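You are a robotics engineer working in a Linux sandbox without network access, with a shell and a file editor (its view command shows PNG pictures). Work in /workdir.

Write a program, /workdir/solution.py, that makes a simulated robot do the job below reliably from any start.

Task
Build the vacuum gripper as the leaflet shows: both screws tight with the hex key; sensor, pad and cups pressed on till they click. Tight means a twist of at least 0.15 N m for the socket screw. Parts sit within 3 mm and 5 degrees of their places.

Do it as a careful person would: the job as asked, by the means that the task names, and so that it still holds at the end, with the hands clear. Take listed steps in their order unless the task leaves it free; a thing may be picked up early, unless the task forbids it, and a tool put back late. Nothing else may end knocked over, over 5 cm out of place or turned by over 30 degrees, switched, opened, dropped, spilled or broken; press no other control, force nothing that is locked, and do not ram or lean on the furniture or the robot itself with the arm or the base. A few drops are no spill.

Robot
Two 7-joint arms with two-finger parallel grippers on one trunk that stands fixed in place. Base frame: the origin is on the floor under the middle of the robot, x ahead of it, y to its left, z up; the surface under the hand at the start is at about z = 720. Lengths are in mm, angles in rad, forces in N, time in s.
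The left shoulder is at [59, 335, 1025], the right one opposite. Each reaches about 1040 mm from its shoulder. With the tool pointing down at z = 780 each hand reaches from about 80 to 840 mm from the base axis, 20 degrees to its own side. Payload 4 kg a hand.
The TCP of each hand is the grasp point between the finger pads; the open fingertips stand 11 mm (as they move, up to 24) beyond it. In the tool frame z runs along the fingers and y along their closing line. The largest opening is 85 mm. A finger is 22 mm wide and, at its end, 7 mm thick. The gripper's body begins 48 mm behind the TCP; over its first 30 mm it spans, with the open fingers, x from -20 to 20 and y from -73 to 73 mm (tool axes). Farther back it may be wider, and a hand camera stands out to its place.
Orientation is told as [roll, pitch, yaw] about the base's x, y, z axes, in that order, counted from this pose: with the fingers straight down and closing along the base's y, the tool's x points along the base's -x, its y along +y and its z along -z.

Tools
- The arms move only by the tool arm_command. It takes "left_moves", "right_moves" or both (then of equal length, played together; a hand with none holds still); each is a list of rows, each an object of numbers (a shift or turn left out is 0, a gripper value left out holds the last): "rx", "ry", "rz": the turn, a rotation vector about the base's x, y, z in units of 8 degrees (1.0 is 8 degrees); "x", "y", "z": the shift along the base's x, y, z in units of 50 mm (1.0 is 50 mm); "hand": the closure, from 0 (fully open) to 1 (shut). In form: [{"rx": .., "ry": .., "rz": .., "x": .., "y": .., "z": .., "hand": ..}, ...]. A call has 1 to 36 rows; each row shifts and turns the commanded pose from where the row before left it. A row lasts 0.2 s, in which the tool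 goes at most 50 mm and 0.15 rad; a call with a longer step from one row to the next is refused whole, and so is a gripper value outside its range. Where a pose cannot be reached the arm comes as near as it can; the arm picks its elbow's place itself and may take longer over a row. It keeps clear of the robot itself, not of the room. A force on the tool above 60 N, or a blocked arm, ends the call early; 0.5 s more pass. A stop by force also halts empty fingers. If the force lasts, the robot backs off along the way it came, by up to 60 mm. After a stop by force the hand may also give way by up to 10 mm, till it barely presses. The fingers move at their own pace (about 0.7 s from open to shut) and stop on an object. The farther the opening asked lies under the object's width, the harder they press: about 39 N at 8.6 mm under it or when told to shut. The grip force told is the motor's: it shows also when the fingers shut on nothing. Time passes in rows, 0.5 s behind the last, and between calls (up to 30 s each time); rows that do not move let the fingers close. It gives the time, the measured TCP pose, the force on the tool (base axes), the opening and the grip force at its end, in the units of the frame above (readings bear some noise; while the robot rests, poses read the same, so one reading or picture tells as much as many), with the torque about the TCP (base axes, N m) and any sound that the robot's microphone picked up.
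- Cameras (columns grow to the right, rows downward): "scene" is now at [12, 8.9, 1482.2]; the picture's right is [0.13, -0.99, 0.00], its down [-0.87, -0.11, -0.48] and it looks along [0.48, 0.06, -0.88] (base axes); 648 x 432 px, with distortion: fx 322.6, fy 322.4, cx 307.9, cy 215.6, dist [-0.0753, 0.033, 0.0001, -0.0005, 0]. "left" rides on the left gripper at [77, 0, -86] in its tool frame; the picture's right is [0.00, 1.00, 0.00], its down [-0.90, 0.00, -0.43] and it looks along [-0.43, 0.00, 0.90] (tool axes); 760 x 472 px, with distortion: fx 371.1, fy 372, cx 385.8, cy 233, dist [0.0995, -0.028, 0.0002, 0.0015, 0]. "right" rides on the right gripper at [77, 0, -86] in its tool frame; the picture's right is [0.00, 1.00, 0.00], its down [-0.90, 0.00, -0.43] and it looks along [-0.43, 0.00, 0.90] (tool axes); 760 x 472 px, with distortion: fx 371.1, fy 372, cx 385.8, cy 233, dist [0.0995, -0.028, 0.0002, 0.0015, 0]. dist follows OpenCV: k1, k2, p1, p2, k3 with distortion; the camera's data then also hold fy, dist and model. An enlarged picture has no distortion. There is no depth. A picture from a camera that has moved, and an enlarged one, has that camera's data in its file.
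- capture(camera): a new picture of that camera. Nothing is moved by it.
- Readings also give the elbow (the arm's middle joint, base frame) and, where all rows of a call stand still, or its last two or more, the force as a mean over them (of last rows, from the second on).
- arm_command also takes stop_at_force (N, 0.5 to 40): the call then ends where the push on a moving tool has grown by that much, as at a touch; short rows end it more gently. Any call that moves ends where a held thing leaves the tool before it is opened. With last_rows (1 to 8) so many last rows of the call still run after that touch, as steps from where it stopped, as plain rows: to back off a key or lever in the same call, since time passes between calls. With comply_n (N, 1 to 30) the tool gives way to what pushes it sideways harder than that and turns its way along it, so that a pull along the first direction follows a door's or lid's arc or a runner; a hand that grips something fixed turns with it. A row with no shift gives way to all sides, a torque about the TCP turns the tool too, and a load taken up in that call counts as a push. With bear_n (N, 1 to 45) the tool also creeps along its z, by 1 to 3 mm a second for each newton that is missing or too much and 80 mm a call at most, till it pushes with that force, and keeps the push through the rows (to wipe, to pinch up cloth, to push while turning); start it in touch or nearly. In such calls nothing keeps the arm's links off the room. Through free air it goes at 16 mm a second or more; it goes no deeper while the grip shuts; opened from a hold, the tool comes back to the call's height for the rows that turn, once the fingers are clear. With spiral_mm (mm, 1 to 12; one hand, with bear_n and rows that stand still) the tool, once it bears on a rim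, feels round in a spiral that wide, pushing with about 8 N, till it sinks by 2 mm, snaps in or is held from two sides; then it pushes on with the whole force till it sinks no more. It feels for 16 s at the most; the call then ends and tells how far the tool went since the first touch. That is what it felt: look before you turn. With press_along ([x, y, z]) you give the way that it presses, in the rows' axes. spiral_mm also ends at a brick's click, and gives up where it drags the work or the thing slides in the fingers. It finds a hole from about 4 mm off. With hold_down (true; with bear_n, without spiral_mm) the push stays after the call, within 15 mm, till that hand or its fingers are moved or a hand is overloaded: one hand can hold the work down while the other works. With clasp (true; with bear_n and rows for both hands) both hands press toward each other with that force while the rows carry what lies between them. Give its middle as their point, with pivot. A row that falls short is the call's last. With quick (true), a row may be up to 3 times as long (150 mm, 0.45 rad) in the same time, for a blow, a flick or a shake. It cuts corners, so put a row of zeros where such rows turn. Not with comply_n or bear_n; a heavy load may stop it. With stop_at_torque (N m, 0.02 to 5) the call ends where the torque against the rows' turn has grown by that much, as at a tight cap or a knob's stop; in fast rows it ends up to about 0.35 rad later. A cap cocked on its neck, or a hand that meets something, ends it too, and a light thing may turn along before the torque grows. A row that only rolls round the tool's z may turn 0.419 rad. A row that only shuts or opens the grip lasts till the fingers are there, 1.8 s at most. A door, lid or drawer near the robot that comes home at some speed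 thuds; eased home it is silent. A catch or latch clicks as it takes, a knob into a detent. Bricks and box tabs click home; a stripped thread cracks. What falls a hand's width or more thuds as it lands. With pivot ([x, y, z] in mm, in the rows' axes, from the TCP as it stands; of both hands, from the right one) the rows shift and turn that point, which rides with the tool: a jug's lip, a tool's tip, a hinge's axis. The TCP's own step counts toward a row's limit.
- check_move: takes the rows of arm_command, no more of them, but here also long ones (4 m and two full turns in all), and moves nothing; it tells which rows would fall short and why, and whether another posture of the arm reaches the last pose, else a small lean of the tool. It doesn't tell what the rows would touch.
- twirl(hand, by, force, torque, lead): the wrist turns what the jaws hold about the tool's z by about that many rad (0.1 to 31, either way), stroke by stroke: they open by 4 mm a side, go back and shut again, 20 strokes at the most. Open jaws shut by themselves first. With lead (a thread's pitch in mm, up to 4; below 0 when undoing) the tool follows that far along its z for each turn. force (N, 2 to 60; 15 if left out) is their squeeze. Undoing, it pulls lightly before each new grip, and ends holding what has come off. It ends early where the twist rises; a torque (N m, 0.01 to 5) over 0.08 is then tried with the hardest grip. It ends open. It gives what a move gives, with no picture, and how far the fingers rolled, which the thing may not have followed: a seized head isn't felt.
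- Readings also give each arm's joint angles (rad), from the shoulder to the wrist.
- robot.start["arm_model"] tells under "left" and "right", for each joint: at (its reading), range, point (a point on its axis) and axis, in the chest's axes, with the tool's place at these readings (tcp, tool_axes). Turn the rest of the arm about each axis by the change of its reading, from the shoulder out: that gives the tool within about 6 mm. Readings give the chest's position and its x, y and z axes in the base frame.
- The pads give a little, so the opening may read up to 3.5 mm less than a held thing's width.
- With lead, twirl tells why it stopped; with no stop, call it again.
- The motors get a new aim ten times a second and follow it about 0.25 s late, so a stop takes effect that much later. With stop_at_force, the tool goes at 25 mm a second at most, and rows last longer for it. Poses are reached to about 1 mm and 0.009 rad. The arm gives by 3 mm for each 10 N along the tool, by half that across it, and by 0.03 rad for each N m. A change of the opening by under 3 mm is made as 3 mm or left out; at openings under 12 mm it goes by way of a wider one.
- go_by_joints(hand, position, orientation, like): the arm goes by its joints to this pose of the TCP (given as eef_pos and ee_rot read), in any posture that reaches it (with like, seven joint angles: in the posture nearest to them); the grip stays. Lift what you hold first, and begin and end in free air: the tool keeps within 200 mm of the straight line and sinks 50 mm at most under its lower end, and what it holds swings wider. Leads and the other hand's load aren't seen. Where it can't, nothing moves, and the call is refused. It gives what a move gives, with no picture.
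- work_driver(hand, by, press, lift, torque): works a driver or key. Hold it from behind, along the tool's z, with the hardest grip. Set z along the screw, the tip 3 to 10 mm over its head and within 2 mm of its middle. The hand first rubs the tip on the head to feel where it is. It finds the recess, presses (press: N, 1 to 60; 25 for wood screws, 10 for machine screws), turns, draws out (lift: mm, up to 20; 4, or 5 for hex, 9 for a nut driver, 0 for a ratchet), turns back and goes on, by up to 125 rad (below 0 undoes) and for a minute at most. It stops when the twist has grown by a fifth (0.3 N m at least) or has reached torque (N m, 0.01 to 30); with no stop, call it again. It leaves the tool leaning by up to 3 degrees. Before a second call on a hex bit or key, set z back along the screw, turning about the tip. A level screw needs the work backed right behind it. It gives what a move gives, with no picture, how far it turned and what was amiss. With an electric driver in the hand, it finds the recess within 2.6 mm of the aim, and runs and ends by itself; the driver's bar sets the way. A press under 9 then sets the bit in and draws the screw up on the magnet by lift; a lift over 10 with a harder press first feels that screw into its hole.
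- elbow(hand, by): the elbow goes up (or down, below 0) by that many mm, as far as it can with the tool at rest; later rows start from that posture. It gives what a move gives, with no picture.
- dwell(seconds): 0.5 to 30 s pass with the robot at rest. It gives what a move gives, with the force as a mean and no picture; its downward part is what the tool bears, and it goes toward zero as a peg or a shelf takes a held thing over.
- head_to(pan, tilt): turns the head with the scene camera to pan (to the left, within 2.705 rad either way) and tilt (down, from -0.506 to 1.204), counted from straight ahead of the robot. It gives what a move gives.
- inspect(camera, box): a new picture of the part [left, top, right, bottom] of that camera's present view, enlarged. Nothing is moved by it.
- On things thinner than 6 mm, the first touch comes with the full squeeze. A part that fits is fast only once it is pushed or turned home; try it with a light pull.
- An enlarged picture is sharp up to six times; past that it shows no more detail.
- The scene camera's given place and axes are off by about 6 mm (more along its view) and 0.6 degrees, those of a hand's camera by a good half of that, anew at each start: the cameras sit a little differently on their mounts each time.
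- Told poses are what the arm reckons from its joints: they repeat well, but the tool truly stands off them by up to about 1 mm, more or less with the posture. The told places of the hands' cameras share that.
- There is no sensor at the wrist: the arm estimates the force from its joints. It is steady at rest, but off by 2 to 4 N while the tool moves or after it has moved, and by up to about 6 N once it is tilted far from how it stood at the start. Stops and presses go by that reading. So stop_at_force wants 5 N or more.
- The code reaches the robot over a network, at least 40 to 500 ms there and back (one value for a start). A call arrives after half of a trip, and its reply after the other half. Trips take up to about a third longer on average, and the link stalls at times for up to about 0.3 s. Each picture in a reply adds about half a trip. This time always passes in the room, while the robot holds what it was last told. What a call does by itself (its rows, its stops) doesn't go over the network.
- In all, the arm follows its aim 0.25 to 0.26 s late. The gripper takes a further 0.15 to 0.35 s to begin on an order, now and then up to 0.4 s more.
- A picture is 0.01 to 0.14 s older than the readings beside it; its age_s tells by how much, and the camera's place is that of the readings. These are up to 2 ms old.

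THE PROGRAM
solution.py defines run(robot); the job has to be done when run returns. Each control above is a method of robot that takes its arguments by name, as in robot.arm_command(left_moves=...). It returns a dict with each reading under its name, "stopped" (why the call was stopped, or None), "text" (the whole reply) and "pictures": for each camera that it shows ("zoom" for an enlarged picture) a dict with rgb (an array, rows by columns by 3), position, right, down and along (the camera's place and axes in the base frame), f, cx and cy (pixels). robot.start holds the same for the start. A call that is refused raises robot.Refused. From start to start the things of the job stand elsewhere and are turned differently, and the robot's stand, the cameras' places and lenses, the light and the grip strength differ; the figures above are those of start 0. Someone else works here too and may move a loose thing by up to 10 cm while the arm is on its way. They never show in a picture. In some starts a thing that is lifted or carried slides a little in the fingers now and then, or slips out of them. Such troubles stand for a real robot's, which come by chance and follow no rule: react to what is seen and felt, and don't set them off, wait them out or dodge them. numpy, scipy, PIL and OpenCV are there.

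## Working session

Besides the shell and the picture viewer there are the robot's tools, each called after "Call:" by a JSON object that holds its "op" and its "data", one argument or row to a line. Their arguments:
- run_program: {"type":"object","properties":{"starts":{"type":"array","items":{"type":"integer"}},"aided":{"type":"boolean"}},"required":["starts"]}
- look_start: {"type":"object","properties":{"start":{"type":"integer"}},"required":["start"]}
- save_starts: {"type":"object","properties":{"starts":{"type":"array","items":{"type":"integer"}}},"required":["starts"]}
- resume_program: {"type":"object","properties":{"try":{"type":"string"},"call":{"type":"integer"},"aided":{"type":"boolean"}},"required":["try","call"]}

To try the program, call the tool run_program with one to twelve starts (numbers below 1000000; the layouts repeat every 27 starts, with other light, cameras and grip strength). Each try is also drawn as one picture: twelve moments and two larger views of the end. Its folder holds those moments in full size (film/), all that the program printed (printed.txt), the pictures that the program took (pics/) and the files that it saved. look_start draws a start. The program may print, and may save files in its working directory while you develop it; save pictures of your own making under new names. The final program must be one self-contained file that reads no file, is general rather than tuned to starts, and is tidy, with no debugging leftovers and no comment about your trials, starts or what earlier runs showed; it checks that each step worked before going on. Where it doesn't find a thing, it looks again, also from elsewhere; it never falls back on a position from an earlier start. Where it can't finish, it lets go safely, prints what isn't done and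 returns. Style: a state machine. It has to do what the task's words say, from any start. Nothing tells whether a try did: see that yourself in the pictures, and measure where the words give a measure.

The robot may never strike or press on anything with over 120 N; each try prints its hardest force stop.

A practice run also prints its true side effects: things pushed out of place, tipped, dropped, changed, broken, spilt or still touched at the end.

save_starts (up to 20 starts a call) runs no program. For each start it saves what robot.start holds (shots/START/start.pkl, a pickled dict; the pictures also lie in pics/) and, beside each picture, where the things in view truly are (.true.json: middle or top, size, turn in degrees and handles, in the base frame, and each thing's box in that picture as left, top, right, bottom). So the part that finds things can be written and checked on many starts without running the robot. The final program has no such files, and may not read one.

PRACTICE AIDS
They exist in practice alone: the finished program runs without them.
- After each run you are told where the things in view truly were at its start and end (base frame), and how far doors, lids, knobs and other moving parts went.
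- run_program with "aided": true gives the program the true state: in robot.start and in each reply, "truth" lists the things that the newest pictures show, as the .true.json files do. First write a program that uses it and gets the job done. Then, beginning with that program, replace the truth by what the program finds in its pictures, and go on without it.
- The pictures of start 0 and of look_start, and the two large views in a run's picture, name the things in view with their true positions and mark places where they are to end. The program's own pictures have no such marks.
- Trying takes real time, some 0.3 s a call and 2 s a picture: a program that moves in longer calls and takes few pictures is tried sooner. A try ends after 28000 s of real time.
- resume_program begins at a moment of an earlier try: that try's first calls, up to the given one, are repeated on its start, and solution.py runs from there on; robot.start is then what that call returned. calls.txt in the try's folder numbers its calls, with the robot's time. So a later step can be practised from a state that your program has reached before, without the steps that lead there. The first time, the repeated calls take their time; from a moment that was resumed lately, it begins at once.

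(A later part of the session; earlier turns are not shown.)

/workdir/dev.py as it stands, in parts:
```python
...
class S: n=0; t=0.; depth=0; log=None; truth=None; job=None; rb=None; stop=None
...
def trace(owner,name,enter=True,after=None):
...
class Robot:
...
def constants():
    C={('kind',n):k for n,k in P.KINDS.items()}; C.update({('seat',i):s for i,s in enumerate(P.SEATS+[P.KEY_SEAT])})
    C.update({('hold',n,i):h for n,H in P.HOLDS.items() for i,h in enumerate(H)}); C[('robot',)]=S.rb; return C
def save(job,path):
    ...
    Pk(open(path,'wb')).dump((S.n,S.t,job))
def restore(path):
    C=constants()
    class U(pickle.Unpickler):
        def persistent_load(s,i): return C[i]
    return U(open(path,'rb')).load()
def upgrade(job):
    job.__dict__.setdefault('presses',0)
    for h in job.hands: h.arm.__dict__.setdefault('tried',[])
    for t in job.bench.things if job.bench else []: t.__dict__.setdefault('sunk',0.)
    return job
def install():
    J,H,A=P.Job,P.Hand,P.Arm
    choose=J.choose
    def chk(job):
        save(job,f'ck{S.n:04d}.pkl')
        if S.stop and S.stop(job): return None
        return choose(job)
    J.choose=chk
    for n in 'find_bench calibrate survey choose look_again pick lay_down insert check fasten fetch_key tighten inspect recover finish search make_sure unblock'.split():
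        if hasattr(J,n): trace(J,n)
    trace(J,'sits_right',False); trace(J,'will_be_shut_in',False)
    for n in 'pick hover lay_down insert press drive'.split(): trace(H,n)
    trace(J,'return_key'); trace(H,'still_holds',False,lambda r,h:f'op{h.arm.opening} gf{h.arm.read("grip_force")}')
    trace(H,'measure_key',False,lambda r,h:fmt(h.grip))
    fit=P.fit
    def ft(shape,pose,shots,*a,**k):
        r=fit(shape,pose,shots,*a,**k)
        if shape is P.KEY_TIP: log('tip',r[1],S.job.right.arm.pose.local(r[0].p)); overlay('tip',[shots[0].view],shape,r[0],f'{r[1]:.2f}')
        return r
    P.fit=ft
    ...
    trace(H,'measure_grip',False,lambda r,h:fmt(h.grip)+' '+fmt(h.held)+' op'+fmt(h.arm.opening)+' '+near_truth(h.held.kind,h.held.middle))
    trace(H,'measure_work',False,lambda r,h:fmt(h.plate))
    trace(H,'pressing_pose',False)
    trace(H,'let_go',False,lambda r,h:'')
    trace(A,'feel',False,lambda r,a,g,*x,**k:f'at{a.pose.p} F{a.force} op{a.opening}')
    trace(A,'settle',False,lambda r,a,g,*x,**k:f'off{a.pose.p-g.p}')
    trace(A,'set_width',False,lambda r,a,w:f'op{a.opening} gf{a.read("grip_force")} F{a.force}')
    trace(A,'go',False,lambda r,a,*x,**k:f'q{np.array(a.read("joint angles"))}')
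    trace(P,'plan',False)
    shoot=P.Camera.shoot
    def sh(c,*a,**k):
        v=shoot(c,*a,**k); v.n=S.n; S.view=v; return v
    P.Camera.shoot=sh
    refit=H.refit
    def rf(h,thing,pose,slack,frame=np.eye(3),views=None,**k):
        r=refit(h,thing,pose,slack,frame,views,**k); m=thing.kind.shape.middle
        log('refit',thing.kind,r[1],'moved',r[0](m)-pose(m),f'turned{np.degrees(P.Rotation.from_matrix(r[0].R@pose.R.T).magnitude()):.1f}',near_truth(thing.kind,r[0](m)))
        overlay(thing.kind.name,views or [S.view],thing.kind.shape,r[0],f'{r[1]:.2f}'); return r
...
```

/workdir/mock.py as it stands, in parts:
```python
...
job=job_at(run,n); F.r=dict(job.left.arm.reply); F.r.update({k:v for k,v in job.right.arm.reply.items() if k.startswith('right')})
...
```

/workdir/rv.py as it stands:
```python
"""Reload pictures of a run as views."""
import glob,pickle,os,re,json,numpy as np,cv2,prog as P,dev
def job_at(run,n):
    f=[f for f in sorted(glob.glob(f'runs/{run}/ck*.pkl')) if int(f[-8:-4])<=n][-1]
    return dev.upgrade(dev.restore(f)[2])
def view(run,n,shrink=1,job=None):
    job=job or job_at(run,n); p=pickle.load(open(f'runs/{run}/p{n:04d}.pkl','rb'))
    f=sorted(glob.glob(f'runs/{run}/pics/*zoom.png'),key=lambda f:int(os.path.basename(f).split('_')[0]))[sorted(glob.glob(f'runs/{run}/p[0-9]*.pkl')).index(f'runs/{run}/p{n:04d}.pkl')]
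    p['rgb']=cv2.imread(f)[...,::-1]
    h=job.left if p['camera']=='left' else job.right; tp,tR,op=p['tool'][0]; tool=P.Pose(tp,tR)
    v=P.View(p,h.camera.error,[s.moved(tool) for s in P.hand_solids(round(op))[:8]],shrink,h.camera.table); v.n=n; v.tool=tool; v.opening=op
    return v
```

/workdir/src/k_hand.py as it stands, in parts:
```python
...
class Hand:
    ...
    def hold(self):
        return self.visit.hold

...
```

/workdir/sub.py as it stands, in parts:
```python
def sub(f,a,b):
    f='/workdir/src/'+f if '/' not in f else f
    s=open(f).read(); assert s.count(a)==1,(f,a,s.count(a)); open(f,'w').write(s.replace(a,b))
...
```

```bash
cd /workdir && cat src/k_hand.py
```

```text
# ---------------------------------------------------------------------------------------------
# A hand's skills
# ---------------------------------------------------------------------------------------------

CLUTTER = box(0, 0, 0, 28, 900, 900)
CALIBRATION_VIEWS = ((0, 0.45, 230, 0.4), (1.6, 0.35, 200, 0), (2.4, 0.3, 260, 0),
                     (0, 0.3, 230, -0.4), (-1.6, 0.35, 200, 0), (-2.4, 0.3, 260, 0))
GLARE = 0.75
PRESS_LIMIT = 52.0
TIGHT_TORQUE = 0.4
HEIGHTS = [[(0, 0, height)] * 2 for height in (90, 120, 160, 200, 250)]
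DETOURS = np.random.default_rng(0).uniform((-120, -150, 70), (40, 150, 250), (40, 2, 3))
PROBES = sorted(((1.6 * i + 0.8 * (j % 2), 1.4 * j) for i in range(-5, 6) for j in range(-2, 3)), key=lambda p: np.hypot(p[0], 1.5 * p[1]))


class Hand:
    """An arm with its camera.

    held is the thing in the fingers, grip its pose in the tool frame, visit the last one made with it.
    stand and plate are the poses of the stand and the mounted plate as this hand measures them.
    """

    def __init__(self, robot, name):
        self.arm = Arm(robot, name)
        self.camera = Camera(self.arm)
        self.bench = self.other = self.stand = self.plate = None
        self.held = self.grip = self.visit = None
        self.parked = False

    @property
    def hold(self):
        return self.visit.hold

    # Moving about

    def park(self):
        if not self.parked:
            self.move(self.arm.parking, STROKE)
            self.parked = True

    def travel(self, goal, width=None):
        """Goes to the goal round all that is known to be in the way, once the other hand is parked."""
        self.other.park()
        self.parked = False
        self.move(goal, width)

    def move(self, goal, width):
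        arm, route = self.arm, [goal]
        if self.bench:
            obstacles, least = self.surroundings(), np.inf
            ends = [(pose.p, self.gap(obstacles, pose, width or arm.opening)) for pose in (arm.pose, goal)]
            for candidate in self.routes(goal):
                risk = self.risk(candidate, obstacles, ends, width or arm.opening, least)
                least, route = min((least, route), (risk, candidate), key=lambda r: r[0])
                if least <= 0:
                    break
            if least > 18:
                raise Trouble("there is no free way")
        arm.go([(pose, 35 if self.held else 45) for pose in route], width)
        arm.raise_elbow()

    def routes(self, goal):
        """Routes to the goal: the straight one, then ever higher ones, then detours."""
        arm = self.arm
        yield [goal]
        for shifts in [*HEIGHTS, *DETOURS]:
            corners = [arm.within_reach(end + (x, y, max(TABLE + height - end.p[2], 0)))
                       for end, (x, y, height) in zip((arm.pose, goal), shifts)]
            if not shifts[0][0] or all(np.isfinite(arm.strain(pose.p, pose.R)) for pose in corners):
                yield [*corners, goal]

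    def surroundings(self):
        bench = self.bench
        return Obstacles(bench.hurdles(self.held) + bench.fixed([CLUTTER]) + [self.arm.parked_other()])

    def gap(self, obstacles, tool, width, most=25.0):
        gap = clearance(obstacles, tool, width, most)
        return min(gap, obstacles.gap((tool @ self.grip)(self.held.kind.shape.skin), most)) if self.held else gap

    def risk(self, route, obstacles, ends, width, enough):
        """How much nearer than wanted the route comes to an obstacle; near its ends it may come as near as they are."""
        risk = -1.0
        for a, b in zip([self.arm.pose] + route, route):
            for pose in self.arm.between(a, b, 20):
                wanted = min(24, *(gap - 2 + 0.2 * np.linalg.norm(pose.p - end) for end, gap in ends))
                risk = max(risk, wanted - self.gap(obstacles, pose, width))
                if risk >= enough:
                    return risk
        return risk

    def back_off(self, distance=STANDOFF):
        pose = self.arm.pose
        self.arm.go([(pose + -distance * pose.axis, 15)])

    # Looking

    def calibrate(self, stand):
        """Finds the camera's error, the table's colour and the stand's pose; tells how well they fit."""
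        arm, camera, aim = self.arm, self.camera, stand(UP * 40)
        views = []
        for twist, lean, distance, aside in CALIBRATION_VIEWS:
            R = arm.leaning(aim, lean, twist)
            pose = arm.within_reach(Pose(aim - R @ camera.mount(distance * unit([aside, -0.12, 1])), R), 725)
            self.travel(pose + UP * max(0, TABLE + 140 - pose.p[2]), STROKE)
            views.append(camera.shoot(aim, 150))
        camera.table = table_colour(views)
        self.stand, camera.error, share = calibrate(views, stand)
        self.plate = self.stand + UP * PLATE_LEVEL
        return share

    def observe(self, point, field, slant=0.5, distance=230, earlier=(), but=(), shrink=1):
        """Takes a picture of the point, from another side than the earlier views; None if there is no place for that."""
        sights = [s for s in sight_lines(slant) if all(angle(s, point - v.pose.p) > 1.2 * slant for v in earlier)]
        screens, obstacles = Obstacles(self.bench.screens(*but)), self.surroundings()
        options = [(cost + 8 * screens.hide(point + 8 * RING[::6], point - farther * distance * sight).mean() + 3.5 * farther, pose)
                   for farther in (1, 1.2, 1.45)
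                   for sight, (cost, pose) in zip(sights, self.camera.vantages(point, sights, farther * distance))]
        free = (pose for cost, pose in sorted(options, key=lambda option: option[0])
                if cost < 50 and self.gap(obstacles, pose, STROKE) > 24)
        for pose in itertools.islice(free, 3):
            with contextlib.suppress(Trouble):
                self.travel(pose)
                return self.camera.shoot(point, field, shrink)
        return None

    def locate(self, kind, place, *but):
        """The pose of a thing of this kind near the place, from two or three sides; None if there is none."""
        views, pose, value = [], None, 0.0
        for look in range(3):
            view = self.observe(place, kind.field, earlier=views[-1:], but=but, shrink=kind.shrink)
            views += [view] if view else []
            if look and views:
                pose, value = recognise(kind, views, place, self.bench, *but)
                if not view or abs(value - kind.proof) > 0.15:
                    break
        return pose if value > kind.proof else None

    def refit(self, thing, pose, slack, frame=np.eye(3), views=None):
        """The thing's pose near the given one, from where the camera is or from these views, and its merit."""
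        kind, place = thing.kind, pose(thing.kind.shape.middle)
        views = views or [self.camera.shoot(place, kind.field - 15, kind.shrink)]
        shots = kind.shots(views, place, self.bench.screens(thing))
        pose = fit(kind.shape, pose, shots, [3.0] + SPANS, slack, frame)[0]
        return pose, merit(kind, pose, shots, GLARE if kind.colour in (black, white) else 0.0)

    def measure_grip(self):
        """Looks how the held thing lies in the fingers; tells how far it has slid. A cup is pressed oval there."""
        arm, thing, kind, shape = self.arm, self.held, self.held.kind, self.held.kind.shape
        self.check_hold()
        tool = arm.pose
        closing = tool.R[:, 1]
        squashed = np.eye(3) - np.outer(closing, closing) * max(1 - arm.opening / 21.7, 0) * (shape is CUP)
        thing.pose = tool @ self.grip
        middle = thing.middle
        before = Pose(middle - squashed @ thing.pose.R @ shape.middle, squashed @ thing.pose.R)
        view = self.camera.shoot(middle, kind.field - 15, kind.shrink)
        sight = unit(middle - view.pose.p)
        frame = np.array([np.cross(closing, sight), closing, sight]).T
        spin = 0.03 if shape is PLATE else 0.005
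        pose, value = self.refit(thing, before, [1.5, 0.3, 0.2, 0.01, 0.03, spin], frame, [view])
        if value < kind.proof + 0.1 or np.linalg.norm(pose(shape.middle) - middle) > 1.5:
            lies = [turn(a * closing) @ before.R for a in np.arange(-0.8, 0.81, 0.1)]
            found = guesses(shape, kind.shots([view], middle, []), middle, lies, 8, 8)[:4]
            for guess in [pose] + [onto_fingers(guess, before, tool, view, shape) for _, guess in found]:
                other, better = self.refit(thing, guess, [1.5, 0.3, 1.5, 0.01, 0.06, spin], frame, [view])
                pose, value = max((pose, value), (other, better - 0.06), key=lambda f: f[1])
        if value < kind.proof - 0.15:
            return 0.0
        thing.pose = Pose(pose.p, Rotation.from_matrix(np.linalg.solve(squashed, pose.R)).as_matrix())
        self.grip = tool.inverse() @ thing.pose
        return np.linalg.norm(pose(shape.skin) - before(shape.skin), axis=1).max()

    def measure_key(self):
        """Finds the tip of the key that is held from behind: by a touch on the bare table, and by a look at it there."""
        arm = self.arm
        spot = np.array([*self.bench.bare_spot(self.held, arm.side, 30)[:2], TABLE])
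        R = arm.leaning(spot)
        tool = Pose(spot - R @ self.grip.p, R)
        self.travel(tool + 40 * UP)
        self.check_hold()
        short = arm.feel(tool + -8 * UP, step=4)
        if short > 14:
            short = arm.feel(tool + -8 * UP, step=4)
        arm.rest()
        key = arm.pose @ self.grip
        if short > 2:
            self.grip = arm.pose.inverse() @ (key + UP * (TABLE - key.p[2]))
        arm.go([(arm.pose + 45 * UP, 15)])
        self.check_hold()
        key = arm.pose @ self.grip
        shot = Shot(self.camera.shoot(key.p, 50, 2), key.p, KEY_TIP.radius, screens=[HANDLE.moved(key)])
        guess = guesses(KEY_TIP, [shot], key(KEY_TIP.middle), [key.R], 10, 0)[0][1]
        tip, share, _ = fit(KEY_TIP, guess, [shot], SPANS, [3, 3, 0, 0, 0, 0])
        if share > 0.65 and abs(arm.pose.local(tip.p)[1]) < 2.5:
            self.grip = arm.pose.inverse() @ tip

    def measure_work(self):
        """Measures the mounted plate, or the stand while there is none, from where the camera is."""
        plate = next((thing for thing in self.bench.of_kind(KINDS["plate"]) if thing.seat), None)
        view = self.camera.shoot(self.plate(UP * 15), 170)
        self.held.pose = self.arm.pose @ self.grip
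        if plate:
            pose, value = self.refit(plate, self.plate, [1.5, 1.5, 1, 0.003, 0.003, 0.02], views=[view])
            if value > 0.25:
                self.plate = plate.pose = pose
        else:
            screens = [s for thing in self.bench.things for s in thing.solids]
            shot = Shot(view, self.stand.p, STAND.radius, screens=screens)
            pose, share, count = fit(STAND, self.stand, [shot], SPANS[1:], [0.7, 0.7, 0.5, 0, 0, 0.005])
            self.plate = (pose if share * count > 25 else self.stand) + UP * PLATE_LEVEL

    # Taking up and putting down

    def still_holds(self):
        """Whether the held thing keeps the fingers from closing as far as they are told."""
        self.arm.rest()
        return self.arm.opening > self.hold.width - self.hold.squeeze + 1.5

    def check_hold(self):
        if not self.still_holds():
            raise Slipped(f"the {self.held.kind.name} is no longer in the fingers")

    def pick(self, thing, visit):
        """Grips the thing as planned, after a last look at it, and lifts it clear."""
        arm, hold = self.arm, visit.hold
        arm.tried.append(visit.tool)
        thing.misses += 1
        self.travel(visit.tool + -STANDOFF * visit.tool.axis, min(visit.opening, STROKE))
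        tilts = 0.02 * (min(thing.pose.tilt, np.pi - thing.pose.tilt) > 0.01)
        pose, value = self.refit(thing, visit.pose, [2, 2, 0.5, tilts, tilts, 0.06])
        thing.sure = False
        if value < thing.kind.proof - 0.1 or np.linalg.norm(pose.p - visit.pose.p) > 4:
            raise Trouble(f"the {thing.kind.name} is not seen where it was")
        tool = pose @ visit.pose.inverse() @ visit.tool
        if not arm.approach(tool):
            self.back_off()
            raise Trouble(f"something is in the way of the fingers at the {thing.kind.name}")
        arm.settle(tool, 0.7)
        missed = tool.local(arm.pose.p) * [1, 0, 1]
        arm.set_width(hold.width - hold.squeeze)
        arm.rest()
        if not -hold.give < arm.opening - hold.width < 3 or arm.read("grip_force") < 2:
            arm.set_width(visit.opening)
            self.back_off()
            raise Trouble(f"the fingers did not get the {thing.kind.name}")
        self.held, self.grip, self.visit = thing, tool.inverse() @ pose + -missed, visit
        thing.seat, thing.misses = None, 0
        arm.go([(tool + shift, 12) for shift in visit.way])

    def push(self, thing, tool, shift):
        """Pushes the thing along with the shut fingertips, from this tool pose on."""
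        arm, clear = self.arm, tool + -STANDOFF * tool.axis
        arm.tried.append(tool)
        self.travel(clear, 0.0)
        thing.sure, thing.misses = False, 0
        if arm.approach(tool):
            arm.approach(tool + shift)
            thing.pose += arm.pose.p - tool.p
            arm.feel(tool)
        arm.go([(clear, 15)])

    def hover(self, goals, height):
        """Brings the held thing over the best of the goals, as it really lies in the fingers; gives the visit."""
        for _ in range(3):
            grips = [(self.grip.inverse(), 0.0, self.hold)]
            visits = (best_visit(self.bench, self.arm, self.held, grips, goals, daring) for daring in DARINGS)
            visit = next((visit for visit in visits if visit), None)
            if not visit:
                break
            self.visit = visit
            self.arm.tried.append(visit.tool)
            self.travel(visit.tool + UP * height)
            if self.held.kind.shape is KEY or self.measure_grip() < 3:
                return visit
        raise Trouble(f"the {self.held.kind.name} cannot be put there as it lies in the fingers")

    def let_go(self):
        thing, arm = self.held, self.arm
        thing.pose, thing.sure = arm.pose @ self.grip, False
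        arm.set_width(self.visit.opening)
        self.held = None
        self.back_off()

    def lay_down(self, poses):
        """Lays the held thing on the table, in the best of these poses."""
        visit = self.hover([(pose, 0.0) for pose in poses], 35)
        tool = visit.pose @ self.grip.inverse()
        if self.arm.feel(tool) > 8:
            self.arm.feel(tool)
        self.let_go()

    def put_aside(self):
        """Lays the held thing on a free spot or, failing that, lowers it where it is till it touches something."""
        for _ in range(3):
            try:
                return self.lay_down(resting_poses(self.bench, self.held))
            except Trouble:
                if not self.held or not self.still_holds():
                    raise
        self.arm.approach(self.arm.pose + UP * (TABLE - self.arm.pose.p[2]))
        return self.let_go()

    def insert(self, seat):
        """Puts the held thing on its pins or in its hole, and lets go. Where it meets a rim, it is tried a little aside."""
        arm, middle, on_work = self.arm, seat.kind.shape.middle, seat is not KEY_SEAT
        frame = self.plate if on_work else self.stand + UP * PLATE_LEVEL
        visit = self.hover(seat.goals(frame), seat.entry - seat.drops[0] + 22)
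        depth = seat.entry - (visit.pose(middle) - seat.pose(frame)(middle))[2]
        closing, goal = unit(visit.tool.R[:, 1] * [1, 1, 0]), visit.pose
        for attempt, (across, along) in enumerate(PROBES[:7 if on_work else 29]):
            if on_work:
                if attempt and self.measure_grip() > 3:
                    raise Slipped(f"the {seat.kind.name} has slid in the fingers")
                self.measure_work()
                goal = self.plate @ frame.inverse() @ visit.pose
            if self.lower(goal @ self.grip.inverse() + (across * np.cross(closing, UP) + along * closing), depth):
                self.let_go()
                return
            arm.go([(arm.pose + UP * (24 if on_work else 9), 10)])
        raise Trouble(f"the {seat.kind.name} does not go into its place")

    def lower(self, tool, depth):
        """Lowers the held thing straight to this tool pose, over the last depth mm of which it is guided; tells if it went in."""
        arm, above = self.arm, tool + UP * (depth + 4)
        if not arm.approach(above):
            return False
        arm.settle(above, 0.35)
        return arm.feel(tool, step=3 if depth < 15 else 5) < depth - min(0.35 * depth, 10)

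    # Pressing and screwing

    def pressing_pose(self, thing, seat):
        """The cost and the tool pose for laying the shut fingertips on top of the thing."""
        top = seat.pose(self.plate)(UP * (thing.kind.shape.height + 1))
        tips = np.array([(11 * a, 7 * b, fingertip(0)) for a, b in CORNERS])
        hurdles, options = Obstacles(self.bench.hurdles(thing)), [(np.inf, None)]
        for lean, twist in itertools.product(np.arange(0, 0.45, 0.05), np.arange(-4, 5) * np.pi / 8):
            R = self.arm.leaning(top, lean, twist)
            lowest = np.average(tips, 0, np.exp(-(tips @ R[2]) / 0.4))
            pose = Pose(top - R @ lowest, R)
            if clearance(hurdles, pose, 0, 4) > 3:
                options.append((self.arm.strain(pose.p + 15 * UP, R) + (lean / 0.12) ** 2, pose))
        return min(options, key=lambda option: option[0])

    def press(self, tool):
        """Presses down with the shut fingertips, in small steps, till there is a click; tells if there was one."""
        arm = self.arm
        self.travel(tool + UP * 25, 0.0)
        arm.rest()
        if arm.approach(tool + UP * 5):
            arm.settle(tool + UP * 5)
        arm.rest()
        idle, pushed = arm.force, np.zeros(3)
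        if arm.feel(tool + -4 * UP, step=2.5) > 0.8:
            for _ in range(12):
                arm.rest()
                load = arm.force - idle
                if "snap" in arm.sounds or load[2] > PRESS_LIMIT - 4:
                    break
                # Under load the arm gives way sideways too, which would jam the part: the steps make up for it.
                step = np.array([*(0.22 * load[:2]), -min(2.2, 0.3 * (PRESS_LIMIT - load[2]))])
                pushed += step
                if arm.play([dict(zip("xyz", map(float, step / 50)))]):
                    pushed[:] = 0
                    break
        arm.play([dict(zip("xyz", map(float, shift / 50))) for shift in (-pushed, 12 * UP, 25 * UP)])
        return "snap" in arm.sounds

    def over_screw(self, tip, twist=0.0):
        """The most upright tool pose within reach that has the held key's tip at this point."""
        arm = self.arm
        for lean in np.arange(0, 0.2, 0.004):
            R = arm.leaning(tip, lean, twist)
            tool = Pose(tip - R @ self.grip.p, R)
            if np.linalg.norm(tool.p - WRIST_TO_TCP * tool.axis - arm.shoulder) < 730:
                break
        return tool

    def drive(self, screw):
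        """Turns the screw in with the held key, and keeps track of how far it has sunk; tells if it got tight."""
        arm, seat = self.arm, screw.seat
        self.travel(arm.within_reach(self.over_screw(screw.pose(UP * SCREW.height) + 40 * UP), 729))
        self.check_hold()
        self.measure_work()
        loose = seat.pose(self.plate)(UP * SCREW.height)
        tip = loose + UP * (6 - min(screw.sunk, SCREW_TRAVEL - 2))
        if not arm.approach(self.over_screw(tip)):
            self.back_off()
            raise Trouble("the key met something over the screw")
        for _ in range(8):
            twist = wrap(lean_and_yaw(arm.pose.R)[1] - arm.azimuth(loose) - np.pi)
            arm.settle(self.over_screw(tip, twist))
            stopped = arm.call("work_driver", hand=arm.name, by=90, press=10, lift=5, torque=TIGHT_TORQUE)
            screw.sunk += arm.reply["turned"] * SCREW_PITCH / (2 * np.pi)
            if stopped:
                break
            tip = arm.pose(self.grip.p) + 4.5 * UP
        down = screw.sunk > SCREW_TRAVEL - 1 or arm.pose(self.grip.p)[2] < loose[2] - SCREW_TRAVEL - 2
        self.back_off(35)
        return "twist has" in (stopped or "") and down


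def onto_fingers(guess, before, tool, view, shape):
    """A guess at a held thing's pose, slid along the line of sight to where it is nearest to its last pose."""
    middle = guess(shape.middle)
    ray = unit(middle - view.pose.p)
    shift = (before(shape.middle) - middle) @ ray * ray
    shift -= (middle + shift - before(shape.middle)) @ tool.R[:, 1] * tool.R[:, 1]
    return guess + shift
```

```bash
cd /workdir && cat src/l_job.py; cat mock.py
```

```text
# ---------------------------------------------------------------------------------------------
# The job
# ---------------------------------------------------------------------------------------------

TROUBLES_PER_STEP = 15
ROUNDS_PER_STEP = 70
SEATED = 0.55
KEY_REACH = KEY.height - 36 + fingertip(16)
KEY_GRIPS = [(Pose(KEY_REACH * UP, R), 0.0, KEY_FROM_BEHIND) for R in KEY_FROM_BEHIND.tools]


class Job:
    """The state machine. Each state is a method that gives the next state, or None at the end."""

    def __init__(self, robot):
        self.robot = robot
        self.left, self.right = self.hands = Hand(robot, "left"), Hand(robot, "right")
        self.left.other, self.right.other = self.right, self.left
        self.bench = None
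        self.done, self.tight = {}, set()
        self.seat = self.thing = self.take = self.leave = None
        self.troubles = self.rounds = self.searches = self.presses = 0
        self.slipped = False

    def run(self):
        state = self.find_bench
        while state:
            try:
                state = state()
            except (Trouble, self.robot.Refused) as trouble:
                print(f"{state.__name__}: {trouble}")
                self.troubles += 1
                self.slipped = isinstance(trouble, Slipped)
                if self.troubles > TROUBLES_PER_STEP + 3:
                    state = self.report
                elif self.troubles > TROUBLES_PER_STEP:
                    state = self.finish
                else:
                    state = self.recover

    # What the states share

    @property
    def arms(self):
        return [hand.arm for hand in self.hands]

    @property
    def hand(self):
        """The hand that does the present carry."""
        return next((hand for hand in self.hands if self.take and hand.arm is self.take.arm), None)

    def hand_for(self, place):
        """The hand that is at work if the place is not far over on the other side, else the one on that side."""
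        return max(self.hands, key=lambda hand: hand.arm.side * place[1] + (0 if hand.parked else 140))

    def missing(self, kind):
        return sum(seat.kind is kind for seat in SEATS + [KEY_SEAT]) - len(self.bench.of_kind(kind))

    def scan(self, points, slant):
        """Yields pictures till all these points of the table have been seen."""
        screens = Obstacles(self.bench.screens())
        while len(points):
            hands = [self.hand_for(point) for point in points]
            hand = min(hands, key=lambda hand: hand.parked)
            own = points[[other is hand for other in hands]]
            first = own[(own[:, 1] * hand.arm.side - 0.1 * abs(own[:, 0] - hand.arm.pose.p[0])).argmax()]
            near = own[np.linalg.norm(own - first, axis=1) < 135]
            aim = near[(np.linalg.norm(near[:, None] - points, axis=2) < 135).sum(1).argmax()]
            view = hand.observe(aim, 230, slant, 300)
            points = points[np.linalg.norm(points - aim, axis=1) > 70]
            if view:
                hidden = Obstacles(view.hand).hide(points, view.pose.p) | screens.hide(points, view.pose.p)
                points = points[hidden | ~view.inside(view.project(points), 25)]
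                yield view

    def search(self, kinds, around, radius, thorough=False):
        """Looks over the table round a place, and adds the missing things of these kinds that it finds."""
        bench, kinds = self.bench, [kind for kind in kinds if self.missing(kind)]
        if not kinds:
            return
        points = bench.stand([(x, y, 15) for x in range(-375, 286, 30) for y in range(-585, 586, 30)])
        points = points[np.linalg.norm((points - around)[:, :2], axis=1) < radius]
        points = points[~Obstacles(bench.sheet(10)).hide(points, bench.stand((-400, 0, 2000)))]
        for kind, seen in sightings(kinds, self.scan(points, 0.55 if thorough else 0.25), bench, thorough).items():
            places = [place for value, place in seen[:self.missing(kind) + 3] if value > kind.proof - (0.3 if thorough else 0.15)]
            while places and self.missing(kind):
                likely = places[:self.missing(kind)]
                place = places.pop(int(np.argmin([self.hand_for(place).parked for place in likely])))
                pose = self.hand_for(place).locate(kind, place)
                if pose and all(np.linalg.norm(pose(kind.shape.middle) - thing.middle) > 8 for thing in bench.of_kind(kind)):
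                    bench.things.append(Thing(kind, pose))

    def make_sure(self, thing):
        """Finds a thing again that may have moved, or forgets it if it is not near where it was."""
        pose = self.hand_for(thing.middle).locate(thing.kind, thing.middle, thing)
        if pose:
            thing.pose, thing.sure = pose, True
        else:
            self.bench.things.remove(thing)
            for thorough in (False, True):
                self.search([thing.kind], thing.middle, 150, thorough)

    def errand(self, things, goals):
        """Plans the next carry of one of the things, or of a thing that is in their way."""
        bench, best = self.bench, (np.inf,)
        for thing in things:
            best = min(best, (*plan(bench, self.arms, thing, goals), thing), key=lambda b: b[0])
            if best[0] < CARRY_COST + 2.5:
                break
        if np.isinf(best[0]):
            best = self.unblock(things[0], goals)
        _, self.take, self.leave, self.thing = best
        return self.pick if self.take and self.thing.misses % 5 < 4 else self.push

    def unblock(self, thing, goals):
        """A carry that frees the thing of a neighbour, else one that passes closer to what is in the way."""
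        bench = self.bench
        near = sorted((other for other in bench.things if other is not thing and not other.seat
                       and np.linalg.norm(other.middle - thing.middle) < 70 + other.kind.shape.radius + thing.kind.shape.radius),
                      key=lambda other: np.linalg.norm(other.middle - thing.middle))
        for count in range(1, len(near) + 1):
            if np.isfinite(plan(bench, self.arms, thing, goals, near[:count])[0]):
                aside = plan(bench, self.arms, near[count - 1], [])
                if np.isfinite(aside[0]):
                    return *aside, near[count - 1]
        for daring in DARINGS[1:]:
            best = plan(bench, self.arms, thing, goals, daring=daring)
            if np.isfinite(best[0]):
                break
        return *best, thing

    def will_be_shut_in(self, thing):
        """Whether the thing will be much harder to take up once the steps before its own are done."""
        if np.linalg.norm(thing.middle - self.bench.stand.p) > 150 or thing.kind is KEY_SEAT.kind:
            return False
        earlier = list(itertools.takewhile(lambda seat: seat.kind is not thing.kind, SEATS))
        later = Bench(self.bench.stand, self.bench.leaflet)
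        later.things = [other for other in self.bench.things if all(other.kind is not seat.kind for seat in earlier)]
        now = plan(later, self.arms, thing, [])[0]
        later.things += [Thing(seat.kind, seat.pose(self.right.plate)) for seat in earlier]
        return plan(later, self.arms, thing, [])[0] > now + 2.5

    def sits_right(self, hand, views):
        """Whether the pictures show the thing in its seat."""
        pose, value = hand.refit(self.thing, self.seat.pose(hand.plate), [0.8, 0.8, 2, 0.02, 0.02, 0.02], views=views)
        return value > SEATED and self.seat.has(pose, hand.plate)

    def start_afresh(self):
        """Forgets the tries at a step once there is headway."""
        self.troubles = self.rounds = self.searches = self.presses = 0
        for arm in self.arms:
            arm.sounds, arm.tried = "", []

    # The states

    def find_bench(self):
        for hand in self.hands:
            hand.park()
        self.left.arm.rest()
        view = View(self.robot.inspect(camera="scene", box=[0, 0, *self.robot.start["pictures"]["scene"]["rgb"].shape[1::-1]])["pictures"]["zoom"])
        stand = find_stand(view)
        leaflet, share = find_leaflet(view, stand)
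        if share < 0.5:
            raise Trouble("the bench is not recognised")
        self.bench = self.left.bench = self.right.bench = Bench(stand, leaflet)
        self.bench.things.append(Thing(KEY_SEAT.kind, stand @ KEY_HOME, sure=False))
        return self.calibrate

    def calibrate(self):
        for hand in (self.right, self.left):
            if hand.calibrate(self.bench.stand) < 0.55:
                raise Trouble(f"the stand is not recognised by the {hand.arm.name} camera")
            self.bench.stand = hand.stand
        return self.survey

    def survey(self):
        self.search(KINDS.values(), self.bench.stand.p, 480)
        return self.choose

    def choose(self):
        """Decides what is to be done next."""
        bench = self.bench
        self.rounds += 1
        if self.rounds > ROUNDS_PER_STEP:
            return self.finish
        unsure = [thing for thing in bench.things if not thing.sure]
        if unsure:
            self.make_sure(unsure[0])
            return self.choose
        key_is_home = any(bench.in_rack(key.pose) for key in bench.of_kind(KEY_SEAT.kind))
        self.seat = next((seat for seat in SEATS if seat not in self.done), None) if key_is_home else KEY_SEAT
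        if self.seat not in (KEY_SEAT, GASKET_SEAT, PLATE_SEAT, *SCREW_SEATS) and len(self.tight) < len(SCREW_SEATS):
            return self.fetch_key
        if not self.seat:
            return self.finish
        if self.seat is PLATE_SEAT:
            for thing in bench.things:
                if not thing.seat and thing.kind is not PLATE_SEAT.kind and self.will_be_shut_in(thing):
                    return self.errand([thing], [])
        things = [thing for thing in bench.of_kind(self.seat.kind) if not thing.seat]
        if not things:
            return self.look_again
        place = self.seat.pose(self.right.plate).p
        things.sort(key=lambda thing: np.linalg.norm(thing.middle - place))
        if self.seat is not KEY_SEAT and self.seat.has(things[0].pose, self.right.plate) and self.presses < 3:
            self.thing = things[0]
            return self.fasten
        if np.linalg.norm(things[0].middle - place) < 30:
            things = things[:1]
        return self.errand(things, self.seat.goals(self.right.plate))

    def look_again(self):
        """Looks at the seat, then searches round the stand and over the whole table, from ever other sides."""
        self.searches += 1
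        if self.searches > 5:
            print(f"no {self.seat.kind.name} is found")
            return self.finish
        if self.searches == 1:
            self.bench.things.append(Thing(self.seat.kind, self.seat.pose(self.right.plate), sure=False))
        else:
            self.search([self.seat.kind], self.bench.stand.p, np.inf, thorough=self.searches > 2)
        return self.choose

    def pick(self):
        self.hand.pick(self.thing, self.take)
        return self.carry

    def push(self):
        """Pushes a thing that the fingers cannot get into the open."""
        self.thing.sure = False
        self.thing.misses += 1
        found = plan_push(self.bench, self.arms, self.thing)
        if not found:
            raise Trouble(f"the {self.thing.kind.name} cannot be got at")
        arm, tool, shift = found
        next(hand for hand in self.hands if hand.arm is arm).push(self.thing, tool, shift)
        return self.choose

    def carry(self):
        at_seat = np.linalg.norm((self.leave.pose.p - self.seat.pose(self.right.plate).p)[:2]) < 20
        if not at_seat or self.thing.kind is not self.seat.kind:
            return self.lay_down
        return self.return_key if self.seat is KEY_SEAT else self.insert

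    def lay_down(self):
        self.hand.lay_down([self.leave.pose])
        return self.choose

    def insert(self):
        self.presses = 0
        for arm in self.arms:
            arm.sounds = ""
        self.hand.insert(self.seat)
        return self.check

    def check(self):
        """Looks whether the thing has come to its seat."""
        hand, thing, seat = self.hand, self.thing, self.seat
        thing.pose = seat.pose(hand.plate)
        views = []
        for look in range(3):
            if look:
                view = hand.observe(thing.middle, thing.kind.field, earlier=views, but=[thing], shrink=thing.kind.shrink)
                views = [view] if view else []
            if self.sits_right(hand, views):
                return self.fasten
        raise Trouble(f"the {seat.name} does not sit right")

    def fasten(self):
        """Presses the seated thing home if it has to click and has not yet."""
        if self.seat.click and not any("snap" in arm.sounds for arm in self.arms):
            self.presses += 1
            self.thing.sure = False
            poses = [(*hand.pressing_pose(self.thing, self.seat), hand) for hand in self.hands]
            _, tool, hand = min(poses, key=lambda p: p[0] + 1.5 * p[2].parked)
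            if not tool or not hand.press(tool):
                raise Trouble(f"the {self.seat.name} did not click")
        self.thing.sure, self.thing.seat, self.done[self.seat] = True, self.seat, self.thing
        self.start_afresh()
        return self.choose

    def fetch_key(self):
        hand, self.thing = self.right, self.bench.of_kind(KEY_SEAT.kind)[0]
        self.take = best_visit(self.bench, hand.arm, self.thing, KEY_GRIPS, [(self.thing.pose, 0.0)])
        if not self.take:
            self.thing.sure = False
            raise Trouble("the key cannot be reached")
        hand.pick(self.thing, self.take)
        return self.tighten

    def tighten(self):
        """Tightens the next screw. One that does not turn at all is looked at again."""
        hand, seat = self.right, next(seat for seat in SCREW_SEATS if seat not in self.tight)
        screw = self.done[seat]
        for _ in range(3):
            hand.measure_key()
            if np.linalg.norm((hand.grip.p - KEY_REACH * UP) * [1, 1, 0.3]) > 3:
                raise Trouble("the key has slid in the fingers")
            if hand.drive(screw):
                self.tight.add(seat)
                screw.pose += -SCREW_TRAVEL * UP
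                self.start_afresh()
                return self.tighten if len(self.tight) < len(SCREW_SEATS) else self.return_key
        if screw.sunk < 0.5:
            del self.done[seat]
            screw.sure, screw.seat = False, None
        raise Trouble(f"the {seat.name} does not get tight")

    def return_key(self):
        if self.hand.hold is KEY_FROM_BEHIND:
            self.hand.measure_key()
        self.hand.insert(KEY_SEAT)
        return self.choose

    def recover(self):
        """Frees the hands after a trouble."""
        if not self.bench:
            return self.find_bench
        if not (self.left.stand and self.right.stand):
            return self.calibrate
        hand = self.hand
        if not hand or not hand.held:
            return self.choose
        thing = hand.held
        if not hand.still_holds():
            hand.let_go()
            seat = next(seat for seat in (self.seat, KEY_SEAT, *SEATS) if seat.kind is thing.kind).pose(hand.plate)
            at_seat = np.linalg.norm((thing.pose.p - seat.p)[:2]) < 20
            thing.pose = seat if at_seat else thing.pose + UP * (TABLE + 12 - thing.middle[2])
        elif hand.hold is KEY_FROM_BEHIND:
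            return self.return_key
        elif self.troubles % 4 and self.slipped:
            return self.carry
        else:
            hand.put_aside()
        return self.choose

    def finish(self):
        for hand in self.hands:
            if hand.held:
                hand.put_aside()
        for hand in self.hands:
            hand.park()
        return self.report

    def report(self):
        open_ = [seat.name for seat in SEATS if seat not in self.done]
        open_ += [f"tightening the {seat.name}" for seat in SCREW_SEATS if seat not in self.tight]
        print("Not done: " + ", ".join(open_) if open_ else "The gripper is built.")


def run(robot):
    Job(robot).run()
"""Ideal kinematic robot with blind vision, to exercise code paths."""
from rv import *
import sys,os,random
from scipy.spatial.transform import Rotation
run,n,seed=sys.argv[1],int(sys.argv[2]),int(sys.argv[3]); random.seed(seed); pf=float(sys.argv[4])
class Fake:
    class Refused(Exception): pass
    def rep(s,**k): return dict(s.r,stopped=k.get('stopped'),text=k.get('text',''),turned=12.)
    def arm_command(s,stop_at_force=None,**k):
        for h in ('left','right'):
            rows=k.get(h+'_moves',[])
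            if stop_at_force and random.random()<pf: rows=rows[:len(rows)//2]
            for row in rows:
                s.r[h+'_eef_pos']=list(np.array(s.r[h+'_eef_pos'])+50*np.array([row.get(a,0) for a in 'xyz']))
                s.r[h+'_ee_rot']=list((Rotation.from_rotvec(np.radians(8)*np.array([row.get(a,0) for a in ('rx','ry','rz')]))*Rotation.from_euler('xyz',s.r[h+'_ee_rot'])).as_euler('xyz'))
                if 'hand' in row:
                    H=getattr(job,h); w=85*(1-row['hand']); s.r[h+'_opening']=H.hold.width-1 if H.hold and abs(w-(H.hold.width-H.hold.squeeze))<.1 and w<s.r[h+'_opening'] and random.random()>pf/2 else w; s.r[h+'_grip_force']=30
                if getattr(job,h).held and random.random()<pf/60: s.r[h+'_opening']=0; return s.rep(stopped='the held thing left the tool')
        return s.rep(text='heard: snap' if s.r['left_opening']*s.r['right_opening']==0 and random.random()>pf*3 else '')
    def dwell(s,**k): return s.rep()
    def elbow(s,**k): return s.rep()
    def work_driver(s,**k):
        x=random.random()
        if x<pf: return s.rep(stopped='no recess')
        if x<0.6: return s.rep()
        s.r['right_eef_pos']=[*s.r['right_eef_pos'][:2],873]; return s.rep(stopped='the twist has grown')
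    def inspect(s,camera,box):
        h=getattr(job,camera); c=h.arm.pose@h.camera.mount; z=760/(box[2]-box[0])
        return dict(text='',pictures=dict(zoom=dict(rgb=np.random.randint(90,100,(472,760,3)),position=c.p,right=c.R[:,0],down=c.R[:,1],along=c.R[:,2],f=371*z,cx=(386-box[0])*z,cy=(233-box[1])*z)))
F=Fake(); dev.S.rb=dev.Robot.__new__(dev.Robot); dev.S.rb._r=F; dev.S.rb.Refused=F.Refused
job=job_at(run,n); F.r=dict(job.left.arm.reply); F.r.update({k:v for k,v in job.right.arm.reply.items() if k.startswith('right')})
os.makedirs('/tmp/mock',exist_ok=True); os.chdir('/tmp/mock'); dev.S.log=open('log.txt','w'); dev.S.job=job
refit=P.Hand.refit
def rf(h,thing,pose,*a,**k):
    refit(h,thing,pose,*a,**k); return pose,0.9 if random.random()>pf else 0.1
P.Hand.refit=rf
def rec(kind,views,place,bench,*but,quick=False): return (but[0].pose,0.9) if but else (None,0)
P.recognise=rec
P.Arm.raise_elbow=lambda a:None
dev.install(); job.find_bench=job.choose; job.run()
```

```bash
cd /workdir && python3 - <<'E'
from sub import *
sub('dev.py',"C.update({('hold',n,i):h for n,H in P.HOLDS.items() for i,h in enumerate(H)}); C[('robot',)]=S.rb; return C",
"C.update({('hold',n,i):h for n,H in P.HOLDS.items() for i,h in enumerate(H)}); C.update({('need',n,i):h for n,H in P.HOLDS_IN_NEED.items() for i,h in enumerate(H)}); C[('robot',)]=S.rb; return C")
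sub('dev.py',"        def persistent_load(s,i): return C[i]\n","""        def persistent_load(s,i): return C[i]
        def find_class(s,m,n):
            return OldVisit if n=='Visit' else super().find_class(m,n)
""")
sub('dev.py',"def restore(path):","""class OldVisit:
    def __new__(c,*a): return P.Visit(*a) if len(a)==6 else P.Visit(*a[:4],a[3].width+9,a[4])
def restore(path):""")
sub('dev.py',"    job.__dict__.setdefault('presses',0)\n","""    job.__dict__.setdefault('presses',0); job.__dict__.setdefault('rounds',0)
    for h in job.hands: h.__dict__.setdefault('visit',None); h.__dict__.pop('hold',None)
""")
sub('dev.py',"t.__dict__.setdefault('sunk',0.)","t.__dict__.setdefault('sunk',0.); t.__dict__.setdefault('misses',0)")
sub('dev.py',"'pick hover lay_down insert press drive'","'pick hover lay_down insert press drive push put_aside'")
sub('dev.py',"search make_sure unblock'","search make_sure unblock push'")
sub('dev.py',"    trace(P,'plan',False)\n","    trace(P,'plan',False); trace(P,'plan_push',False)\n")
sub('mock.py',"H.hold.width-1 if H.hold and abs(w-(H.hold.width-H.hold.squeeze))<.1 and w<s.r[h+'_opening'] and random.random()>pf/2 else w","job.take.hold.width-1 if job.take and abs(w-(job.take.hold.width-job.take.hold.squeeze))<.1 and w<s.r[h+'_opening'] and random.random()>pf/2 else w")
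E
cat rv.py t17.py t27.py t25.py; (timeout 560 python3 mock.py 016_start3 260 2 0.15 2>&1 | tail -40) & (timeout 560 python3 t27.py '[1,20,27,56,81,90,99,166,195]' 2>&1 | tail -30); wait
```

```text
"""Reload pictures of a run as views."""
import glob,pickle,os,re,json,numpy as np,cv2,prog as P,dev
def job_at(run,n):
    f=[f for f in sorted(glob.glob(f'runs/{run}/ck*.pkl')) if int(f[-8:-4])<=n][-1]
    return dev.upgrade(dev.restore(f)[2])
def view(run,n,shrink=1,job=None):
    job=job or job_at(run,n); p=pickle.load(open(f'runs/{run}/p{n:04d}.pkl','rb'))
    f=sorted(glob.glob(f'runs/{run}/pics/*zoom.png'),key=lambda f:int(os.path.basename(f).split('_')[0]))[sorted(glob.glob(f'runs/{run}/p[0-9]*.pkl')).index(f'runs/{run}/p{n:04d}.pkl')]
    p['rgb']=cv2.imread(f)[...,::-1]
    h=job.left if p['camera']=='left' else job.right; tp,tR,op=p['tool'][0]; tool=P.Pose(tp,tR)
    v=P.View(p,h.camera.error,[s.moved(tool) for s in P.hand_solids(round(op))[:8]],shrink,h.camera.table); v.n=n; v.tool=tool; v.opening=op
    return v
from dat import *
import sys
from multiprocessing import Pool
LF=pickle.load(open('leaf.pkl','rb')); TH=pickle.load(open('things.pkl','rb'))
class Rb: start=None
arms=[Arm(Rb,'left'),Arm(Rb,'right')]
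def desc(v):
    l,y=lean_and_yaw(v.tool.R); return f"{v.arm.name[0]} lean{np.degrees(np.linalg.norm(l)):.0f} tw{wrap(y-v.arm.azimuth(v.tool.p)-np.pi):.1f}"
def one(k):
    B=Bench(Pose(CAL[k]['left'][0]),Pose(*LF[k])); B.things=[Thing(KINDS[n],Pose(p,R)) for n,p,R in TH[k]]+[Thing(KINDS['key'],B.stand@KEY_HOME)]
    plate=B.stand+UP*PLATE_LEVEL; out=[]; N=0; T0=time.time()
    for seat in SEATS:
        L=[t for t in B.things if t.kind is seat.kind and not t.seat]
        if not L: continue
        t=L[0]; log=[]; t0=time.time()
        for i in range(4):
            c,a,b=plan(B,arms,t,seat.goals(plate))
            if a is None: log.append('NO PLAN ways=%d'%len(ways_out(B.bare_skin(t.kind.shape,t.pose),B.obstacles(t)))); break
            N+=1; log.append(f"[{c:.1f} tilt{np.degrees(t.pose.tilt):.0f} {desc(a)} w{len(a.way)} -> {desc(b)} z{b.pose.p[2]-seat.pose(plate).p[2]:.1f}]"); p0=B.stand.local(t.middle); t.pose=b.pose
            if i==0: c0=c; q=p0
            if t.pose.p[2]>TABLE+40: break
        if len(sys.argv)>1 or 'NO' in log[-1] or c0>(8 if seat.kind.name not in('screw','sensor') else 15) or time.time()-t0>8 or seat.name=="screw at (21, 0)": out.append(f"{k} {seat.name} from {np.round(B.stand.local(t.middle) if 'NO' in log[0] else q)} {' '.join(log)} t{time.time()-t0:.1f}")
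        t.pose=plate@Pose(seat.place); t.seat=seat.name
    return '\n'.join(out+[f'{k}: {N} carries {time.time()-T0:.0f}s'])
for r in Pool(2).imap(one,[int(x) for x in sys.argv[1:]] or K): print(r,flush=True)
from t26 import *
def two(seed):
    arms=[Arm(Rb,'left'),Arm(Rb,'right')]
    B,t,seat=scene(seed); txt=f"{seed} {t.kind.name} at {B.stand.local(t.middle).round()} x{B.stand.p[0]:.0f}"
    for i in range(3):
        t0=time.time(); r=plan_push(B,arms,t)
        if not r: return txt+f' NO PUSH t{time.time()-t0:.0f}'
        arm,tool,shift=r; t.pose=t.pose+shift*(1-3/np.linalg.norm(shift))
        txt+=f' push {arm.name[0]} lean{180-np.degrees(tool.tilt):.0f} {shift[:2].round()} t{time.time()-t0:.0f}'
        sk=t.pose(t.kind.shape.skin); q=t.pose+UP*(B.floor_under(t.middle)+0.2-sk[:,2].min())
        if B.obstacles(t).gap(q(t.kind.shape.skin))>0: t.pose=q
        c=plan(B,arms,t,[],daring=0.4)
        if np.isfinite(c[0]): return txt+' OK'
    return txt+' STUCK'
if __name__=='__main__':
    for r in Pool(2).imap(two,eval(sys.argv[1])): print(r,flush=True)
# key plans offline: random lying keys
from rv import *
import sys,time
from multiprocessing import Pool
def desc(v):
    l,y=P.lean_and_yaw(v.tool.R); g=v.pose.inverse()@v.tool
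    return f"{v.arm.name[0]} lean{np.degrees(np.linalg.norm(l)):.0f} tw{P.wrap(y-v.arm.azimuth(v.tool.p)-np.pi):.1f}"
def chain(job,key):
    out=''; t0=time.time()
    for i in range(5):
        try: job.errand([key],P.KEY_SEAT.goals(job.right.stand+P.UP*P.PLATE_LEVEL))
        except P.Trouble as e: return out+' FAIL'
        a,b=job.take,job.leave; g=a.pose.inverse()@a.tool
        out+=f" [{job.thing.kind.name} w{a.hold.width} p{np.degrees(P.angle(g.axis,-P.UP)):.0f} {desc(a)} -> {desc(b)} t{np.degrees(b.pose.tilt):.0f} y{np.degrees(b.pose.yaw):.0f}]"
        job.thing.pose=b.pose
        if job.bench.in_rack(key.pose+-P.UP*2) or job.bench.in_rack(key.pose+-P.UP*11): break
    return out+f' {time.time()-t0:.0f}s'
def one(a):
    run,n,seed=a; job=job_at(run,n); key=job.bench.of_kind(P.KINDS['key'])[0]
    if seed:
        rng=np.random.default_rng(seed)
        while 1:
            R=P.turn(P.UP*rng.uniform(-3.14,3.14))@P.turn([np.pi/2,0,0]); c=job.bench.stand((rng.uniform(-300,80),rng.uniform(-520,0),0)); c[2]=job.bench.floor_under(c)+8.3
            key.pose=P.Pose(c-R@(0,0,96),R)
            if job.bench.obstacles(key).gap(key.pose(P.KEY.skin))>0: break
    return f'{run} {job.bench.stand.local(key.pose((0,0,96))).round()} dir{np.degrees(np.arctan2(key.pose.axis[1],key.pose.axis[0])):.0f}'+chain(job,key)
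if __name__=='__main__':
  print(len(P.grips_of('key').p))
  for r in Pool(2).imap(one,[('016_start0',641,0),('016_start4',531,0),('016_start8',369,0)]+[(r,n,s) for s in range(1,6) for r,n in (('016_start4',531),('016_start8',369))]): print(r,flush=True)
Traceback (most recent call last):
  File "/workdir/mock.py", line 40, in <module>
    dev.install(); job.find_bench=job.choose; job.run()
                                              ~~~~~~~^^
  File "/workdir/src/l_job.py", line 29, in run
    state = state()
  File "/workdir/dev.py", line 32, in g
    try: r=f(*a,**k)
           ~^^^^^^^^
  File "/workdir/dev.py", line 100, in chk
    return choose(job)
  File "/workdir/src/l_job.py", line 183, in choose
    self.rounds += 1
    ^^^^^^^^^^^
AttributeError: 'Job' object has no attribute 'rounds'
1 collar at [ 76. -32.   9.] x645 push r lean52 [ 0. 12.] t15 push r lean17 [ 42. -42.] t12 OK
20 screw at [83. 33.  6.] x695 push l lean34 [ -0. -12.] t12 push r lean17 [11. 11.] t10 OK
27 screw at [-29.  70.   6.] x595 push l lean34 [-56.   0.] t5 OK
56 pad at [ 64. -74.  17.] x645 push r lean17 [-55. -23.] t9 OK
81 screw at [-68. -38.   6.] x595 push l lean52 [ 23. -55.] t6 OK
90 screw at [  10. -395.    6.] x645 push r lean52 [ -0. -52.] t3 OK
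99 collar at [108.  32.   9.] x695 push l lean34 [-21.  52.] t5 OK
166 screw at [-60. -28.   6.] x695 push r lean34 [-23. -55.] t6 OK
195 screw at [-42. 104.   6.] x595 push r lean0 [-52. -21.] t3 OKTraceback (most recent call last):
  File "<stdin>", line 2, in <module>
  File "/workdir/sub.py", line 3, in sub
    s=open(f).read(); assert s.count(a)==1,(f,a,s.count(a)); open(f,'w').write(s.replace(a,b))
      ~~~~^^^
FileNotFoundError: [Errno 2] No such file or directory: '/workdir/src/dev.py'
```

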